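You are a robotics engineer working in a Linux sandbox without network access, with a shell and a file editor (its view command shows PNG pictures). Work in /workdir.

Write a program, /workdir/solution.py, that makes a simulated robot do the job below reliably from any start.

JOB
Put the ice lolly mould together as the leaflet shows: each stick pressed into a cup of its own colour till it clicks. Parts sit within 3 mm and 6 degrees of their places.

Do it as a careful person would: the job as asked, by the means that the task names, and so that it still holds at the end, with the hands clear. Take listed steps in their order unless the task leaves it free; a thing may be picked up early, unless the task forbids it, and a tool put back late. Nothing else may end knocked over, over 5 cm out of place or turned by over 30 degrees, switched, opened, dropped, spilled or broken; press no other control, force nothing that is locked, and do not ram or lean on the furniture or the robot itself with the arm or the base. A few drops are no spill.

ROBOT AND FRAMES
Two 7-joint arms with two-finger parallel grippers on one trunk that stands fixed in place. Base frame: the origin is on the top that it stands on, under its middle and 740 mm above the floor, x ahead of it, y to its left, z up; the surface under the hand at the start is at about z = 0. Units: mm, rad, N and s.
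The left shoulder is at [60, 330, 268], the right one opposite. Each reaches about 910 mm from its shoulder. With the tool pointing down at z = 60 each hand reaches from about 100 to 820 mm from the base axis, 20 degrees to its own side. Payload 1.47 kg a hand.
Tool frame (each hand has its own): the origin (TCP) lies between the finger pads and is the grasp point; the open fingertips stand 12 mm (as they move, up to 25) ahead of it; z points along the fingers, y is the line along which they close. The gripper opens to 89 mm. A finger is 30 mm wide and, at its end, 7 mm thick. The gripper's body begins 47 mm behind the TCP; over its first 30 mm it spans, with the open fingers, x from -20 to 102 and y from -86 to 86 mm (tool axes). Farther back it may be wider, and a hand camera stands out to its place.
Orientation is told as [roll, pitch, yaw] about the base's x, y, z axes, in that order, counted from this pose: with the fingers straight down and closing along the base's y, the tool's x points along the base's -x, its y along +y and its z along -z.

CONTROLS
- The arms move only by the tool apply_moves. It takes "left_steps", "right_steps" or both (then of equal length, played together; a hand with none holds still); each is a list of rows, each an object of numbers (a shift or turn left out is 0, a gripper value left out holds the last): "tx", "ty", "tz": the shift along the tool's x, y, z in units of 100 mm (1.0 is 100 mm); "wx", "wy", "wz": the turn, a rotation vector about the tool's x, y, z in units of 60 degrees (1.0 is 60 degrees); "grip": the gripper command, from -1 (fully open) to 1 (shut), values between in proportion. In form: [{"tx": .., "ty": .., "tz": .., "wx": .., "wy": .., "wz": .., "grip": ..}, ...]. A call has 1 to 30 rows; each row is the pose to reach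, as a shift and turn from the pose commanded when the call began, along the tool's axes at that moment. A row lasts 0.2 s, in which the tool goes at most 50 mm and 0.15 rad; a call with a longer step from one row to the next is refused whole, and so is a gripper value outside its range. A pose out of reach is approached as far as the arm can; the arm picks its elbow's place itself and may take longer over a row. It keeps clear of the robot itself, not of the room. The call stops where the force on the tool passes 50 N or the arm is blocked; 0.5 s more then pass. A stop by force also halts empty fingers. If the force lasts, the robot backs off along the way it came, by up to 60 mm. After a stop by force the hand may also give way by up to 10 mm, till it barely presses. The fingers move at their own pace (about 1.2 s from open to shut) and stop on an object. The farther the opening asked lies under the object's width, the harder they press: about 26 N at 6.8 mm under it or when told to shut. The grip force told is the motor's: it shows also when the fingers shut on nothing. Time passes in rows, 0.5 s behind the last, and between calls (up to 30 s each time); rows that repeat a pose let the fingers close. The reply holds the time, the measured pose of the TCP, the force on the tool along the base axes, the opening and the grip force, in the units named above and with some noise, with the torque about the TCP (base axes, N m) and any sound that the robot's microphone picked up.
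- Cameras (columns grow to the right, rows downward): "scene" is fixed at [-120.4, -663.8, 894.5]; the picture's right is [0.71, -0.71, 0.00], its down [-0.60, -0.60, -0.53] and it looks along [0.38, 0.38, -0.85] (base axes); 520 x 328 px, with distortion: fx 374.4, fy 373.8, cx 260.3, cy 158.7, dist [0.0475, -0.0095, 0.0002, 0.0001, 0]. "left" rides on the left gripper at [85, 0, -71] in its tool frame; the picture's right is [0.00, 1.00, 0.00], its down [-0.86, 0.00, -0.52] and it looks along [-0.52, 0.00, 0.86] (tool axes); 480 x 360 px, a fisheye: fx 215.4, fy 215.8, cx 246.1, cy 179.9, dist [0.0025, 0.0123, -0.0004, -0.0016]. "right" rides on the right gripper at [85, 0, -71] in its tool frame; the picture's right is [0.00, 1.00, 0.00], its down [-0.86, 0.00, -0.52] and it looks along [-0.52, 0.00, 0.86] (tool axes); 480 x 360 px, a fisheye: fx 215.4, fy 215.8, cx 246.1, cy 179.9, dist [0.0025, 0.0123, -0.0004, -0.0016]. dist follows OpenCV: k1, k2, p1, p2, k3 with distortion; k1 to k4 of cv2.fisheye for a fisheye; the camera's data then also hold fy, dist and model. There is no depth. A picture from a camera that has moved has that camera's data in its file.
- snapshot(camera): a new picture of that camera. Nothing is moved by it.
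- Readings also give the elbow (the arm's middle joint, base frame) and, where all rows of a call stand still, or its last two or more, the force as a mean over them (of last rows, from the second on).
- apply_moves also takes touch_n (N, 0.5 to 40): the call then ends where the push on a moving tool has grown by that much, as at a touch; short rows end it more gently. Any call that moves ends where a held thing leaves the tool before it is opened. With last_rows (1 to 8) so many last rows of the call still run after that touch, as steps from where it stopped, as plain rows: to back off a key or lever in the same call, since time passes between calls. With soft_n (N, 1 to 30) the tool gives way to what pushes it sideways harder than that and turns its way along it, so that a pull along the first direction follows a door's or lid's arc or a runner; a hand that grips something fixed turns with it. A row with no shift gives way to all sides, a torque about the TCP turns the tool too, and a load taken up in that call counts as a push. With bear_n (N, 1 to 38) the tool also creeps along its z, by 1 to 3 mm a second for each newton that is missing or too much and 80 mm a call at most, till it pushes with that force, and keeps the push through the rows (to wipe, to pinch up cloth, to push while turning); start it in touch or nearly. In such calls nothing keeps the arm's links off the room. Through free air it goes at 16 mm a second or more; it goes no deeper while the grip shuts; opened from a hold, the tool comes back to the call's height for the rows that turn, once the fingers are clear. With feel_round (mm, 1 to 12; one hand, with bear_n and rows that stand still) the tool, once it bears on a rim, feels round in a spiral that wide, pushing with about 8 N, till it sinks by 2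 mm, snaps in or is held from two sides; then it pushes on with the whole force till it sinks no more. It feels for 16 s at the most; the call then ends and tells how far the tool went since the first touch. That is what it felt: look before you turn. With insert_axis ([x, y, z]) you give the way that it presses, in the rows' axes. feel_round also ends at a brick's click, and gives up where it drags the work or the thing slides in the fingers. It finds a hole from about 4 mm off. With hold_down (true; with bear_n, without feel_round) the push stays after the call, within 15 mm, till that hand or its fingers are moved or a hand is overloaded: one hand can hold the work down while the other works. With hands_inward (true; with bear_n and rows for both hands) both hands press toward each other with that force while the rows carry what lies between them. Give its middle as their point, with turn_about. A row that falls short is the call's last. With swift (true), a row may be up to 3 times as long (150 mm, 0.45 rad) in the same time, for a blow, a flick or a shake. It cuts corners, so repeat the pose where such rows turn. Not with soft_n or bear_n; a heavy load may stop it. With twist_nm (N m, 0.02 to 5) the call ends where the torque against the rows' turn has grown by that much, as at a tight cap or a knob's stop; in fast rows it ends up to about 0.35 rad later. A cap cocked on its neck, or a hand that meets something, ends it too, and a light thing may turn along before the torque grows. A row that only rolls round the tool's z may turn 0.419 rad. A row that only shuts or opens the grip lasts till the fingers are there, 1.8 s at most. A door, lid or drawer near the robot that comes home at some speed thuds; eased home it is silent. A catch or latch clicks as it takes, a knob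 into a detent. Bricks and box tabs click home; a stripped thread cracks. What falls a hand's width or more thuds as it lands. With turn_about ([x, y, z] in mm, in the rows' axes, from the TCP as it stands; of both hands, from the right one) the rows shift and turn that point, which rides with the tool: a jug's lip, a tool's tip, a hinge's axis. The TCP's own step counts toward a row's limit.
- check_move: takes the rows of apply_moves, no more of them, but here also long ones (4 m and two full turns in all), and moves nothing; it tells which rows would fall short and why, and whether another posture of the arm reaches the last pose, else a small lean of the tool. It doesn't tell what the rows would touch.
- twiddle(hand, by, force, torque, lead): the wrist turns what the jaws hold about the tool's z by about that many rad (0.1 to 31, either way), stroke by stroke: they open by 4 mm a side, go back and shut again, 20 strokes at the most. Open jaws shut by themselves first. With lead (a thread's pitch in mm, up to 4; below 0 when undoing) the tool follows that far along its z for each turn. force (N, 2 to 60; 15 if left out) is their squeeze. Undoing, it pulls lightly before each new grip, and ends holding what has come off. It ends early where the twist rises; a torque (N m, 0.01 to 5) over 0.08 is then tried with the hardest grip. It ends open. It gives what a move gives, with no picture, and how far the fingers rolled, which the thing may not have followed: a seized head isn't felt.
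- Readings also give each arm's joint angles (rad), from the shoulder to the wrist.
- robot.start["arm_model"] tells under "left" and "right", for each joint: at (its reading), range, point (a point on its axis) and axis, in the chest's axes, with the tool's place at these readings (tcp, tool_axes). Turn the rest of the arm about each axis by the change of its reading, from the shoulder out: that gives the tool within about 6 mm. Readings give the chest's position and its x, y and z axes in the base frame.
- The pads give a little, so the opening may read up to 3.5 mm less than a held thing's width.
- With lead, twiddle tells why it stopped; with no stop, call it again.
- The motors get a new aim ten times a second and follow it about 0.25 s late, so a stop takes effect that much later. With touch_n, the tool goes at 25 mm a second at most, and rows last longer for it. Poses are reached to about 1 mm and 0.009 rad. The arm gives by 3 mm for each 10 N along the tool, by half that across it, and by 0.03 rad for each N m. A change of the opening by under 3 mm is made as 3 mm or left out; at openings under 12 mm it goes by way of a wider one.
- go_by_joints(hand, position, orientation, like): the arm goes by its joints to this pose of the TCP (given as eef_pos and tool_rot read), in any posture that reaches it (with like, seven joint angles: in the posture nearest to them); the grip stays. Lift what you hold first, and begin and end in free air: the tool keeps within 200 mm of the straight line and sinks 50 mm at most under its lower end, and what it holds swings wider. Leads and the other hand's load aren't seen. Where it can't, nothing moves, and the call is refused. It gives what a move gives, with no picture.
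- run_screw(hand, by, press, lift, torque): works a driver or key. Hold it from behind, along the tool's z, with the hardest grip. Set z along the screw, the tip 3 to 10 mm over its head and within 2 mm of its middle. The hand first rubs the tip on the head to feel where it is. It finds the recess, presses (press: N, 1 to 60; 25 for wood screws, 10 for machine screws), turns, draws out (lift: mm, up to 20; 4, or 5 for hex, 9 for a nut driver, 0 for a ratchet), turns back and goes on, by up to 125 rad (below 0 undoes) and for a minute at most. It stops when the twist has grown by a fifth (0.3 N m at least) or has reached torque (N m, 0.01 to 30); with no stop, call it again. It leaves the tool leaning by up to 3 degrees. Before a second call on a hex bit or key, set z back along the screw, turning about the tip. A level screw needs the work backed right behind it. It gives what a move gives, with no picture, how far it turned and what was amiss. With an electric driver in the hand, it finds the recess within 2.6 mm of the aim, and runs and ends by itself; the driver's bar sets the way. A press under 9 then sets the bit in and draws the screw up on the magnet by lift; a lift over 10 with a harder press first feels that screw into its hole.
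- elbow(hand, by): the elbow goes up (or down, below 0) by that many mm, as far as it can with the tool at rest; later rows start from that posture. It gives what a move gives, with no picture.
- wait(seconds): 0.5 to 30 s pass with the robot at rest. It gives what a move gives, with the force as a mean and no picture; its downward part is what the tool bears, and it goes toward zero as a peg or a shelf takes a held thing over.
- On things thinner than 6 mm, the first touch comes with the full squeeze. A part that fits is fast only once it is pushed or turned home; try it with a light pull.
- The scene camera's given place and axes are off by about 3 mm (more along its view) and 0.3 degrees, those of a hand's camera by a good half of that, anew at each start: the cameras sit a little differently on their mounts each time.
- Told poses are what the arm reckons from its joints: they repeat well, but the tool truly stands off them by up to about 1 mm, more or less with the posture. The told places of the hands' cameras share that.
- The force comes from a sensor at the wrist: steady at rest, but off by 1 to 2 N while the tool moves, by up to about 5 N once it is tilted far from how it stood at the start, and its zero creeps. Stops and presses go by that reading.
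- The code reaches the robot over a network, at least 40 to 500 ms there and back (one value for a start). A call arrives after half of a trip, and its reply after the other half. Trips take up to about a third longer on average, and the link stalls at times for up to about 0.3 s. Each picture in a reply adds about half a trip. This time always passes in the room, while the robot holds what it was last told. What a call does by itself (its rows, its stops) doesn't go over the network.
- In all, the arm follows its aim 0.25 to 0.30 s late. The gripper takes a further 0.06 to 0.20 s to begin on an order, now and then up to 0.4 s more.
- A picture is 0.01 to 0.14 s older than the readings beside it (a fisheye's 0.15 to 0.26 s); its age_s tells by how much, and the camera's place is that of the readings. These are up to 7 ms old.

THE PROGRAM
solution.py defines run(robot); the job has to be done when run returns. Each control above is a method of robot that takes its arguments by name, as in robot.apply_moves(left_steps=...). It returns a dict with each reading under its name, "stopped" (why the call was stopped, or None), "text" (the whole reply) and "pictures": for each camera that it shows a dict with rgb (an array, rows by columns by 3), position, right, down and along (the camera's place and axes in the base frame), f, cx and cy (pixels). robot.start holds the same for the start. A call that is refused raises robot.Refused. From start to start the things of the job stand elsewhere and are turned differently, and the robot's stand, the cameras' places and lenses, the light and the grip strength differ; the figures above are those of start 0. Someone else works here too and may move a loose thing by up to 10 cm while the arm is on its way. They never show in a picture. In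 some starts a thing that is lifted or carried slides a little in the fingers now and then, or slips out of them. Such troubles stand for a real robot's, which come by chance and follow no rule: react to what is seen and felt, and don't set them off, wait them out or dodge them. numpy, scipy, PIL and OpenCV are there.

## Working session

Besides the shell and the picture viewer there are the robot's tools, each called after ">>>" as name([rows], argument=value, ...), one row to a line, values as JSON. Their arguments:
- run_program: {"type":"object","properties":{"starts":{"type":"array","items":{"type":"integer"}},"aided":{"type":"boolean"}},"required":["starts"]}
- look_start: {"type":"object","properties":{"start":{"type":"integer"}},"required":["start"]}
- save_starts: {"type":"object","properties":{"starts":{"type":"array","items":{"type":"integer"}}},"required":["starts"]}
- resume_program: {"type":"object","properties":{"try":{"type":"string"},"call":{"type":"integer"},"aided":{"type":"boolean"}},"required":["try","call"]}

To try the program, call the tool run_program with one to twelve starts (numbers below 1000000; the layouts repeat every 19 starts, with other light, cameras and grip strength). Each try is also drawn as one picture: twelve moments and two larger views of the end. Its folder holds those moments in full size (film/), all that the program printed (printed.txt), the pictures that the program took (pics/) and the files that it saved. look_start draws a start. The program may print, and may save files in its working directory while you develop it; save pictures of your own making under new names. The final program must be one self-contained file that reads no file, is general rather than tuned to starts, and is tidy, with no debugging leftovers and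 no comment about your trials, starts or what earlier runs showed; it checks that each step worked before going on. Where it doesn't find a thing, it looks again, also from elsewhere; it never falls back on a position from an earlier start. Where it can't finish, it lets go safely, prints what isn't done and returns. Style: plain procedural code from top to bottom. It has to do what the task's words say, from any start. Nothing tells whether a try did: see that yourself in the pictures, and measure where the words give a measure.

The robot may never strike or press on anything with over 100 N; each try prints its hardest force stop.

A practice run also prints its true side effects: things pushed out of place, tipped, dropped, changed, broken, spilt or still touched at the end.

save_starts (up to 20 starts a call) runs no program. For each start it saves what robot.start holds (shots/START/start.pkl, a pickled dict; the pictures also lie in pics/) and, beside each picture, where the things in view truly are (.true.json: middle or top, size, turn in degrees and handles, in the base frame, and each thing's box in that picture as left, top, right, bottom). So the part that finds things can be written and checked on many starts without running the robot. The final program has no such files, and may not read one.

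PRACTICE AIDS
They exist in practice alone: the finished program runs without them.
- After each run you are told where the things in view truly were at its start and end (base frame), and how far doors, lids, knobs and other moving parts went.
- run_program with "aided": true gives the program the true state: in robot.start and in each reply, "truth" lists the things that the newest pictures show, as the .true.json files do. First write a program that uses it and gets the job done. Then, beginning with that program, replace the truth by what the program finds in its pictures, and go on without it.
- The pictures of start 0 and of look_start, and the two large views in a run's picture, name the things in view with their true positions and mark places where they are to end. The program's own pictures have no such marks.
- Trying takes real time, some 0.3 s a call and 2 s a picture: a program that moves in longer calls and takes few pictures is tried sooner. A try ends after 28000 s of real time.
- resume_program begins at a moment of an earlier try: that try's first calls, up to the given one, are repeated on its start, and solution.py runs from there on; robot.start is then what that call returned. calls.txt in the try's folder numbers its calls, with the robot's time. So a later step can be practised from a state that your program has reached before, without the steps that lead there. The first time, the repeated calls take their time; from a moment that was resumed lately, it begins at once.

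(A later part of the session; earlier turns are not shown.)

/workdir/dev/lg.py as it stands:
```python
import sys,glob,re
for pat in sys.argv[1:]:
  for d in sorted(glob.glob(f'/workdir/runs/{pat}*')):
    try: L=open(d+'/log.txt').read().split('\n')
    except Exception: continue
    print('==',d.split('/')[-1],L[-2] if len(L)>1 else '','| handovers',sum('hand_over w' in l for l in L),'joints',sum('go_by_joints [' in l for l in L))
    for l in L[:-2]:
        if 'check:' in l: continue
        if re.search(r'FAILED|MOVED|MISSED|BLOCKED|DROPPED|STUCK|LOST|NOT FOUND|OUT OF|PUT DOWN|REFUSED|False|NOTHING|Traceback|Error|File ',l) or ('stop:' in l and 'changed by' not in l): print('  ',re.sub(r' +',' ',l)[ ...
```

>>> run_program(starts=[26,30,16,43,47,50], aided=true)

```text
start 26: the program ran to its end; ended at 1646 s after 1003 calls; force stops 0; side effects: none; picture: runs/018_start26/film.png
truly, at the start (base frame, mm): lolly rack middle [248.0, -238.0, 30.0], turned -3.0 degrees; purple lolly cup middle [245.0, -31.0, 46.0], turned -85.0 degrees; orange lolly cup middle [207.0, 34.0, 46.0], turned 76.0 degrees; green lolly cup middle [234.0, 112.0, 46.0], turned -85.0 degrees; green lolly cup middle [315.0, -45.0, 46.0], turned 105.0 degrees; orange lolly cup middle [382.0, -66.0, 38.0], turned 144.0 degrees; purple lolly cup middle [314.0, 119.0, 46.0], turned -85.0 degrees; purple lolly stick middle [331.0, -474.0, 55.0], turned -98.0 degrees; orange lolly stick middle [262.0, -392.0, 55.0], turned -98.0 degrees; green lolly stick middle [200.0, -551.0, 24.0], turned -141.0 degrees; green lolly stick middle [341.0, -402.0, 55.0], turned -98.0 degrees; orange lolly stick middle [364.0, -565.0, 24.0], turned -10.0 degrees; purple lolly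 stick middle [252.0, -463.0, 55.0], turned -98.0 degrees; lolly mould leaflet middle [535.0, -242.0, 133.0], turned -90.0 degrees; lolly cup board middle [279.0, 44.0, 4.0], turned -85.0 degrees; blue school t-shirt middle [500.0, 224.0, 32.0], its own corners (two of the hem, then the upper outer ends) [[421.0, 219.0, 1.0], [493.0, 228.0, 1.0], [549.0, 126.0, 1.0], [445.0, 301.0, 1.0]], the middle of its top edge [584.0, 202.0, 5.0], 20% lying open
truly, at the end (base frame, mm): lolly rack middle [250.0, -237.0, 30.0], turned -3.0 degrees; purple lolly cup middle [314.0, -208.0, 46.0], turned -3.0 degrees; orange lolly cup middle [252.0, -205.0, 46.0], turned 176.0 degrees; green lolly cup middle [190.0, -202.0, 46.0], turned 177.0 degrees; green lolly cup middle [310.0, -272.0, 46.0], turned 177.0 degrees; orange lolly cup middle [248.0, -269.0, 46.0], turned -3.0 degrees; purple lolly cup middle [186.0, -264.0, 46.0], turned 177.0 degrees; purple lolly stick middle [314.0, -208.0, 76.0], turned -3.0 degrees; orange lolly stick middle [262.0, -392.0, 55.0], turned -98.0 degrees; green lolly stick middle [310.0, -272.0, 75.0], turned 176.0 degrees; green lolly stick middle [191.0, -202.0, 76.0], turned 177.0 degrees; orange lolly stick middle [364.0, -565.0, 24.0], turned -10.0 degrees; purple lolly stick middle [186.0, -264.0, 76.0], turned -4.0 degrees; lolly stick board middle [292.0, -468.0, 28.0], turned -98.0 degrees; blue school t-shirt middle [500.0, 224.0, 32.0], its own corners (two of the hem, then the upper outer ends) [[421.0, 219.0, 1.0], [493.0, 228.0, 1.0], [549.0, 126.0, 1.0], [445.0, 301.0, 1.0]], the middle of its top edge [584.0, 202.0, 5.0], 20% lying open
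truly, parts that move: dial turns from 0 (shut) to 355 (open) degrees: 0 at the start, 0 to 0 on the way, 0 at the end
Not done: the orange cup for hole 5.
Not done: the orange stick for hole 2.
Not done: the orange stick for hole 5.

start 30: the program ran to its end; ended at 882 s after 507 calls; force stops 0; side effects: none; picture: runs/018_start30/film.png
truly, at the start (base frame, mm): lolly rack middle [251.0, -215.0, 30.0], turned -81.0 degrees; purple lolly cup middle [242.0, -27.0, 46.0], turned -90.0 degrees; orange lolly cup middle [385.0, 31.0, 38.0], turned 147.0 degrees; green lolly cup middle [284.0, 51.0, 46.0], turned -78.0 degrees; green lolly cup middle [300.0, -58.0, 46.0], turned -68.0 degrees; orange lolly cup middle [382.0, -58.0, 38.0], turned -113.0 degrees; purple lolly cup middle [322.0, 117.0, 46.0], turned -90.0 degrees; purple lolly stick middle [322.0, -455.0, 55.0], turned -90.0 degrees; orange lolly stick middle [242.0, -383.0, 55.0], turned -90.0 degrees; green lolly stick middle [229.0, -597.0, 18.0], turned -113.0 degrees; green lolly stick middle [322.0, -383.0, 55.0], turned -90.0 degrees; orange lolly stick middle [291.0, -550.0, 26.0], turned -131.0 degrees; purple lolly stick middle [242.0, -455.0, 55.0], turned -90.0 degrees; lolly mould leaflet middle [558.0, -146.0, 133.0], turned -86.0 degrees; lolly stick board middle [282.0, -455.0, 28.0], turned -90.0 degrees; lolly cup board middle [282.0, 45.0, 4.0], turned -90.0 degrees
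truly, at the end (base frame, mm): lolly rack middle [254.0, -220.0, 30.0], turned -80.0 degrees; purple lolly cup middle [296.0, -277.0, 46.0], turned -80.0 degrees; orange lolly cup middle [286.0, -215.0, 46.0], turned 100.0 degrees; green lolly cup middle [275.0, -154.0, 46.0], turned -80.0 degrees; green lolly cup middle [233.0, -287.0, 46.0], turned -80.0 degrees; orange lolly cup middle [223.0, -226.0, 46.0], turned -80.0 degrees; purple lolly cup middle [212.0, -165.0, 46.0], turned -80.0 degrees; purple lolly stick middle [296.0, -277.0, 75.0], turned 100.0 degrees; orange lolly stick middle [286.0, -215.0, 76.0], turned 99.0 degrees; green lolly stick middle [233.0, -287.0, 75.0], turned -80.0 degrees; green lolly stick middle [275.0, -154.0, 76.0], turned -80.0 degrees; orange lolly stick middle [223.0, -226.0, 75.0], turned 99.0 degrees; purple lolly stick middle [212.0, -165.0, 75.0], turned 100.0 degrees; lolly stick board middle [283.0, -455.0, 28.0], turned -90.0 degrees; blue school t-shirt middle [500.0, 224.0, 32.0], its own corners (two of the hem, then the upper outer ends) [[421.0, 220.0, 1.0], [493.0, 228.0, 1.0], [549.0, 126.0, 1.0], [445.0, 301.0, 1.0]], the middle of its top edge [584.0, 202.0, 5.0], 20% lying open
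The mould is put together.

start 16: the program ran to its end; ended at 1194 s after 731 calls; force stops 0; side effects: none; picture: runs/018_start16/film.png
truly, at the start (base frame, mm): lolly rack middle [269.0, -226.0, 30.0], turned 167.0 degrees; purple lolly cup middle [185.0, -17.0, 46.0], turned -96.0 degrees; orange lolly cup middle [366.0, 49.0, 14.0], turned 109.0 degrees; green lolly cup middle [321.0, -54.0, 38.0], turned -112.0 degrees; green lolly cup middle [249.0, 1.0, 46.0], turned -63.0 degrees; orange lolly cup middle [166.0, 55.0, 46.0], turned 89.0 degrees; purple lolly cup middle [313.0, 107.0, 46.0], turned -104.0 degrees; purple lolly stick middle [230.0, -448.0, 27.0], turned -94.0 degrees; orange lolly stick middle [189.0, -386.0, 55.0], turned -91.0 degrees; green lolly stick middle [121.0, -518.0, 18.0], turned 159.0 degrees; green lolly stick middle [269.0, -388.0, 55.0], turned -91.0 degrees; orange lolly stick middle [297.0, -547.0, 26.0], turned 137.0 degrees; purple lolly stick middle [187.0, -458.0, 55.0], turned -87.0 degrees; lolly mould leaflet middle [499.0, -245.0, 133.0], turned -90.0 degrees; lolly cup board middle [233.0, 51.0, 4.0], turned -96.0 degrees; blue school t-shirt middle [450.0, 224.0, 32.0], its own corners (two of the hem, then the upper outer ends) [[371.0, 220.0, 1.0], [443.0, 228.0, 1.0], [499.0, 126.0, 1.0], [395.0, 301.0, 1.0]], the middle of its top edge [534.0, 202.0, 5.0], 20% lying open
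truly, at the end (base frame, mm): lolly rack middle [269.0, -227.0, 30.0], turned 167.0 degrees; purple lolly cup middle [337.0, -210.0, 46.0], turned -13.0 degrees; orange lolly cup middle [262.0, -259.0, 46.0], turned -14.0 degrees; green lolly cup middle [216.0, -181.0, 46.0], turned 167.0 degrees; green lolly cup middle [323.0, -273.0, 46.0], turned 167.0 degrees; orange lolly cup middle [277.0, -196.0, 46.0], turned 167.0 degrees; purple lolly cup middle [202.0, -244.0, 46.0], turned 167.0 degrees; purple lolly stick middle [202.0, -244.0, 75.0], turned -14.0 degrees; orange lolly stick middle [277.0, -196.0, 76.0], turned -14.0 degrees; green lolly stick middle [323.0, -273.0, 75.0], turned 166.0 degrees; green lolly stick middle [216.0, -182.0, 76.0], turned 166.0 degrees; orange lolly stick middle [262.0, -259.0, 75.0], turned 166.0 degrees; purple lolly stick middle [338.0, -210.0, 75.0], turned 167.0 degrees; lolly stick board middle [227.0, -459.0, 28.0], turned -91.0 degrees; blue school t-shirt middle [450.0, 224.0, 32.0], its own corners (two of the hem, then the upper outer ends) [[371.0, 220.0, 1.0], [443.0, 228.0, 1.0], [499.0, 126.0, 1.0], [395.0, 301.0, 1.0]], the middle of its top edge [534.0, 202.0, 5.0], 20% lying open; kitchen scale middle [780.0, -500.0, 169.0], turned 0.0 degrees
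truly, parts that move: dial turns from 0 (shut) to 355 (open) degrees: 0 at the start, 0 to 0 on the way, 0 at the end
The mould is put together.

start 43: the program ran to its end; ended at 1214 s after 672 calls; force stops 0; side effects: none; picture: runs/018_start43/film.png
truly, at the start (base frame, mm): lolly rack middle [316.0, -186.0, 30.0], turned -11.0 degrees; purple lolly cup middle [221.0, -25.0, 46.0], turned -93.0 degrees; orange lolly cup middle [305.0, 8.0, 46.0], turned 11.0 degrees; green lolly cup middle [227.0, 116.0, 46.0], turned 105.0 degrees; green lolly cup middle [327.0, -59.0, 46.0], turned 72.0 degrees; orange lolly cup middle [387.0, -60.0, 38.0], turned -86.0 degrees; purple lolly cup middle [322.0, 117.0, 46.0], turned -90.0 degrees; purple lolly stick middle [283.0, -444.0, 26.0], turned 161.0 degrees; orange lolly stick middle [220.0, -398.0, 53.0], turned 0.0 degrees; green lolly stick middle [210.0, -588.0, 18.0], turned -130.0 degrees; green lolly stick middle [373.0, -402.0, 22.0], turned -166.0 degrees; orange lolly stick middle [342.0, -518.0, 54.0], turned -145.0 degrees; purple lolly stick middle [242.0, -455.0, 55.0], turned -90.0 degrees; lolly cup board middle [282.0, 45.0, 4.0], turned -90.0 degrees; lolly mould leaflet middle [555.0, -153.0, 133.0], turned -90.0 degrees
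truly, at the end (base frame, mm): lolly rack middle [317.0, -188.0, 30.0], turned -11.0 degrees; purple lolly cup middle [383.0, -168.0, 46.0], turned -11.0 degrees; orange lolly cup middle [311.0, -220.0, 46.0], turned -11.0 degrees; green lolly cup middle [371.0, -231.0, 46.0], turned -11.0 degrees; green lolly cup middle [262.0, -145.0, 46.0], turned 169.0 degrees; orange lolly cup middle [323.0, -156.0, 46.0], turned -11.0 degrees; purple lolly cup middle [250.0, -207.0, 46.0], turned 169.0 degrees; purple lolly stick middle [250.0, -207.0, 75.0], turned 169.0 degrees; orange lolly stick middle [311.0, -220.0, 76.0], turned 169.0 degrees; green lolly stick middle [262.0, -145.0, 76.0], turned 169.0 degrees; green lolly stick middle [371.0, -231.0, 76.0], turned -10.0 degrees; orange lolly stick middle [324.0, -156.0, 76.0], turned 169.0 degrees; purple lolly stick middle [384.0, -168.0, 76.0], turned -11.0 degrees; lolly stick board middle [282.0, -455.0, 28.0], turned -90.0 degrees; blue school t-shirt middle [500.0, 224.0, 32.0], its own corners (two of the hem, then the upper outer ends) [[421.0, 219.0, 1.0], [493.0, 228.0, 1.0], [549.0, 126.0, 1.0], [445.0, 301.0, 1.0]], the middle of its top edge [584.0, 202.0, 5.0], 20% lying open
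truly, parts that move: dial turns from 0 (shut) to 355 (open) degrees: 0 at the start, 0 to 0 on the way, 0 at the end
The mould is put together.

start 47: the program ran to its end; ended at 741 s after 443 calls; force stops 0; side effects: none; picture: runs/018_start47/film.png
truly, at the start (base frame, mm): lolly rack middle [292.0, -140.0, 30.0], turned 170.0 degrees; purple lolly cup middle [314.0, 7.0, 46.0], turned -42.0 degrees; orange lolly cup middle [241.0, 6.0, 46.0], turned -177.0 degrees; green lolly cup middle [231.0, 141.0, 46.0], turned -14.0 degrees; green lolly cup middle [384.0, 154.0, 38.0], turned 91.0 degrees; orange lolly cup middle [270.0, 86.0, 46.0], turned -5.0 degrees; purple lolly cup middle [335.0, 165.0, 46.0], turned -94.0 degrees; purple lolly stick middle [378.0, -409.0, 21.0], turned -27.0 degrees; orange lolly stick middle [242.0, -333.0, 55.0], turned -90.0 degrees; green lolly stick middle [188.0, -397.0, 22.0], turned -165.0 degrees; green lolly stick middle [322.0, -333.0, 55.0], turned -90.0 degrees; orange lolly stick middle [336.0, -473.0, 54.0], turned -103.0 degrees; purple lolly stick middle [281.0, -408.0, 26.0], turned -23.0 degrees; lolly mould leaflet middle [552.0, -115.0, 133.0], turned -84.0 degrees; lolly stick board middle [282.0, -405.0, 28.0], turned -90.0 degrees; lolly cup board middle [290.0, 95.0, 4.0], turned -94.0 degrees
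truly, at the end (base frame, mm): lolly rack middle [291.0, -141.0, 30.0], turned 170.0 degrees; purple lolly cup middle [358.0, -119.0, 46.0], turned -10.0 degrees; orange lolly cup middle [297.0, -109.0, 46.0], turned 170.0 degrees; green lolly cup middle [236.0, -99.0, 46.0], turned -10.0 degrees; green lolly cup middle [347.0, -182.0, 46.0], turned 170.0 degrees; orange lolly cup middle [285.0, -172.0, 46.0], turned -10.0 degrees; purple lolly cup middle [224.0, -162.0, 46.0], turned -10.0 degrees; purple lolly stick middle [358.0, -119.0, 75.0], turned 170.0 degrees; orange lolly stick middle [285.0, -172.0, 76.0], turned -10.0 degrees; green lolly stick middle [347.0, -182.0, 75.0], turned 170.0 degrees; green lolly stick middle [236.0, -99.0, 76.0], turned 171.0 degrees; orange lolly stick middle [297.0, -109.0, 76.0], turned 170.0 degrees; purple lolly stick middle [224.0, -162.0, 76.0], turned -10.0 degrees; lolly stick board middle [281.0, -405.0, 28.0], turned -90.0 degrees; blue school t-shirt middle [500.0, 274.0, 32.0], its own corners (two of the hem, then the upper outer ends) [[421.0, 269.0, 1.0], [493.0, 278.0, 1.0], [549.0, 176.0, 1.0], [445.0, 351.0, 1.0]], the middle of its top edge [584.0, 252.0, 5.0], 20% lying open
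The mould is put together.

start 50: the program ran to its end; ended at 1116 s after 661 calls; force stops 0; side effects: none; picture: runs/018_start50/film.png
truly, at the start (base frame, mm): lolly rack middle [267.0, -258.0, 30.0], turned 173.0 degrees; purple lolly cup middle [147.0, -19.0, 14.0], turned -108.0 degrees; orange lolly cup middle [312.0, 31.0, 46.0], turned -85.0 degrees; green lolly cup middle [227.0, 96.0, 46.0], turned -85.0 degrees; green lolly cup middle [376.0, -33.0, 38.0], turned 142.0 degrees; orange lolly cup middle [232.0, 25.0, 46.0], turned -85.0 degrees; purple lolly cup middle [279.0, -55.0, 46.0], turned 144.0 degrees; purple lolly stick middle [340.0, -455.0, 54.0], turned 77.0 degrees; orange lolly stick middle [242.0, -383.0, 55.0], turned -90.0 degrees; green lolly stick middle [192.0, -534.0, 22.0], turned -31.0 degrees; green lolly stick middle [322.0, -383.0, 55.0], turned -90.0 degrees; orange lolly stick middle [362.0, -560.0, 18.0], turned 108.0 degrees; purple lolly stick middle [242.0, -455.0, 55.0], turned -90.0 degrees; lolly mould leaflet middle [542.0, -218.0, 133.0], turned -85.0 degrees; lolly stick board middle [282.0, -455.0, 28.0], turned -90.0 degrees; lolly cup board middle [272.0, 28.0, 4.0], turned -85.0 degrees
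truly, at the end (base frame, mm): lolly rack middle [269.0, -259.0, 30.0], turned 173.0 degrees; purple lolly cup middle [203.0, -284.0, 46.0], turned -6.0 degrees; orange lolly cup middle [273.0, -228.0, 46.0], turned -7.0 degrees; green lolly cup middle [327.0, -298.0, 46.0], turned 173.0 degrees; green lolly cup middle [212.0, -220.0, 46.0], turned -7.0 degrees; orange lolly cup middle [265.0, -290.0, 46.0], turned -7.0 degrees; purple lolly cup middle [334.0, -235.0, 46.0], turned 173.0 degrees; purple lolly stick middle [334.0, -234.0, 76.0], turned 173.0 degrees; orange lolly stick middle [273.0, -228.0, 76.0], turned 173.0 degrees; green lolly stick middle [326.0, -298.0, 76.0], turned 174.0 degrees; green lolly stick middle [213.0, -220.0, 76.0], turned -6.0 degrees; orange lolly stick middle [265.0, -290.0, 76.0], turned 173.0 degrees; purple lolly stick middle [204.0, -284.0, 76.0], turned -7.0 degrees; lolly stick board middle [281.0, -455.0, 28.0], turned -90.0 degrees; blue school t-shirt middle [500.0, 224.0, 32.0], its own corners (two of the hem, then the upper outer ends) [[421.0, 219.0, 1.0], [493.0, 228.0, 1.0], [549.0, 126.0, 1.0], [445.0, 301.0, 1.0]], the middle of its top edge [584.0, 202.0, 5.0], 20% lying open
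truly, parts that move: dial turns from 0 (shut) to 355 (open) degrees: 0 at the start, 0 to 0 on the way, 0 at the end
The mould is put together.
```

```bash
cd /workdir; ls; ls runs | tail -20; python dev/lg.py 018
```

```text
dev
mk.sh
pics
runs
shots
solution.py
src
src_v1
src_v2
src_v3
start0
truths.py
v
015_start1
015_start10
015_start13
015_start14
015_start16
015_start18
015_start2
015_start22
015_start26
015_start30
015_start4
015_start8
016_start26
017_start26
018_start16
018_start26
018_start30
018_start43
018_start47
018_start50
== 018_start16 1193.6 c731 END cpu 199 real 1802 done 12 | handovers 6 joints 19
    245.2 c156 fill -> DROPPED
    559.3 c359 fill -> DROPPED
    709.6 c450 fill -> DROPPED
    785.7 c491 fill -> DROPPED
    987.6 c600 stop: stopped in row 3 (right hand): the held thing left the tool; the comma [([313.3, -535.4, 60.2], [-0.8, 0.5, -0.6])]
    990.1 c601 fill -> DROPPED
== 018_start26 1645.4 c1003END cpu 284 real 2276 done 9 | handovers 7 joints 31
    135.1 c83 REFUSED go_by_joints it found no way there; nothing moved
    136.7 c85 REFUSED go_by_joints it found no way there; nothing moved
    141.4 c88 REFUSED go_by_joints it found no way there; nothing moved
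    143.7 c94 REFUSED go_by_joints it found no way there; nothing moved
    145.2 c96 REFUSED go_by_joints it found no way there; nothing moved
    145.2 c96 travel -> FAILED right [189.0, -203.0, 162.0] z[0.0, 0.0, -1.0]
    145.2 c96 seat_held -> OUT OF REACH
    147.6 c102 REFUSED go_by_joints it found no way there; nothing moved
    149.1 c104 REFUSED go_by_joints it found no way there; nothing moved
    150.6 c106 REFUSED go_by_joints it found no way there; nothing moved
    152.9 c112 REFUSED go_by_joints it found no way there; nothing moved
    154.4 c114 REFUSED go_by_joints it found no way there; nothing moved
    155.9 c116 REFUSED go_by_joints it found no way there; nothing moved
    155.9 c116 travel -> FAILED right [188.0, -203.0, 162.0] z[-0.0, -0.0, -1.0]
    155.9 c116 seat_held -> OUT OF REACH
    270.8 c188 stop: stopped in row 7 (left hand): the held thing left the tool; the comman thud [([280.1, -182.7, 206.5], [0.3, 0.7, -0.1])]
    275.0 c189 fill -> DROPPED
    447.1 c293 REFUSED go_by_joints it found no way there; nothing moved
    448.7 c295 REFUSED go_by_joints it found no way there; nothing moved
    450.2 c297 REFUSED go_by_joints it found no way there; nothing moved
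    450.2 c297 travel -> FAILED right [186.0, -266.0, 161.0] z[-0.0, -0.0, -1.0]
    450.2 c297 seat_held -> OUT OF REACH
    599.4 c396 fill -> DROPPED
    685.0 c445 close_on -> False gap 29.9 off [-0.2, -0.7, -70.3]
    685.0 c445 pick_up -> MISSED
    685.0 c445 fill -> MISSED
    722.5 c465 close_on -> False gap 29.9 off [0.1, -0.5, -70.3]
    722.5 c465 pick_up -> MISSED
    722.5 c465 fill -> MISSED
    751.4 c480 fill -> MOVED
    762.1 c486 fill -> MOVED
    792.4 c500 close_on -> False gap 29.9 off [-0.2, 0.1, -69.9]
    792.4 c500 pick_up -> MISSED
    792.4 c500 fill -> MISSED
    827.2 c519 close_on -> False gap 29.9 off [0.7, 0.3, -70.0]
    827.2 c519 pick_up -> MISSED
    827.2 c519 fill -> MISSED
    862.5 c536 close_on -> False gap 46.0 off [-0.3, -0.6, -70.3]
    862.5 c536 pick_up -> MISSED
    862.5 c536 fill -> MISSED
    891.6 c551 close_on -> False gap 46.0 off [-0.2, -0.4, -70.8]
    891.6 c551 pick_up -> MISSED
    891.6 c551 fill -> MISSED
    924.1 c571 close_on -> False gap 29.9 off [-0.3, 0.3, -70.4]
    924.1 c571 pick_up -> MISSED
    924.1 c571 fill -> MISSED
    967.9 c598 fill -> NOT FOUND
   1041.3 c645 fill -> NOT FOUND
   1112.7 c683 fill -> NOT FOUND
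   1170.5 c719 fill -> NOT FOUND
   1212.5 c748 fill -> NOT FOUND
   1297.9 c804 fill -> NOT FOUND
   1462.5 c899 stop: stopped in row 5 (right hand): the held thing left the tool; the comma [([252.1, -468.7, 159.9], [-0.8, 0.6, 0.6])]
   1466.0 c900 fill -> DROPPED
== 018_start30  881.7 c507 END cpu 123 real 1258 done 12 | handovers 4 joints 6
    205.9 c122 fill -> DROPPED
== 018_start43 1213.7 c672 END cpu 158 real 1780 done 12 | handovers 7 joints 15
    255.1 c147 fill -> DROPPED
    705.5 c396 fill -> DROPPED
    965.0 c539 fill -> DROPPED
   1055.5 c585 fill -> DROPPED
== 018_start47  741.2 c443 END cpu 122 real 1151 done 12 | handovers 3 joints 6
== 018_start50 1115.4 c661 END cpu 162 real 1609 done 12 | handovers 5 joints 15
    461.9 c282 pick_up -> MOVED
    461.9 c282 fill -> MOVED
    494.8 c301 fill -> DROPPED
    789.3 c476 fill -> DROPPED
    967.6 c575 fill -> DROPPED
```

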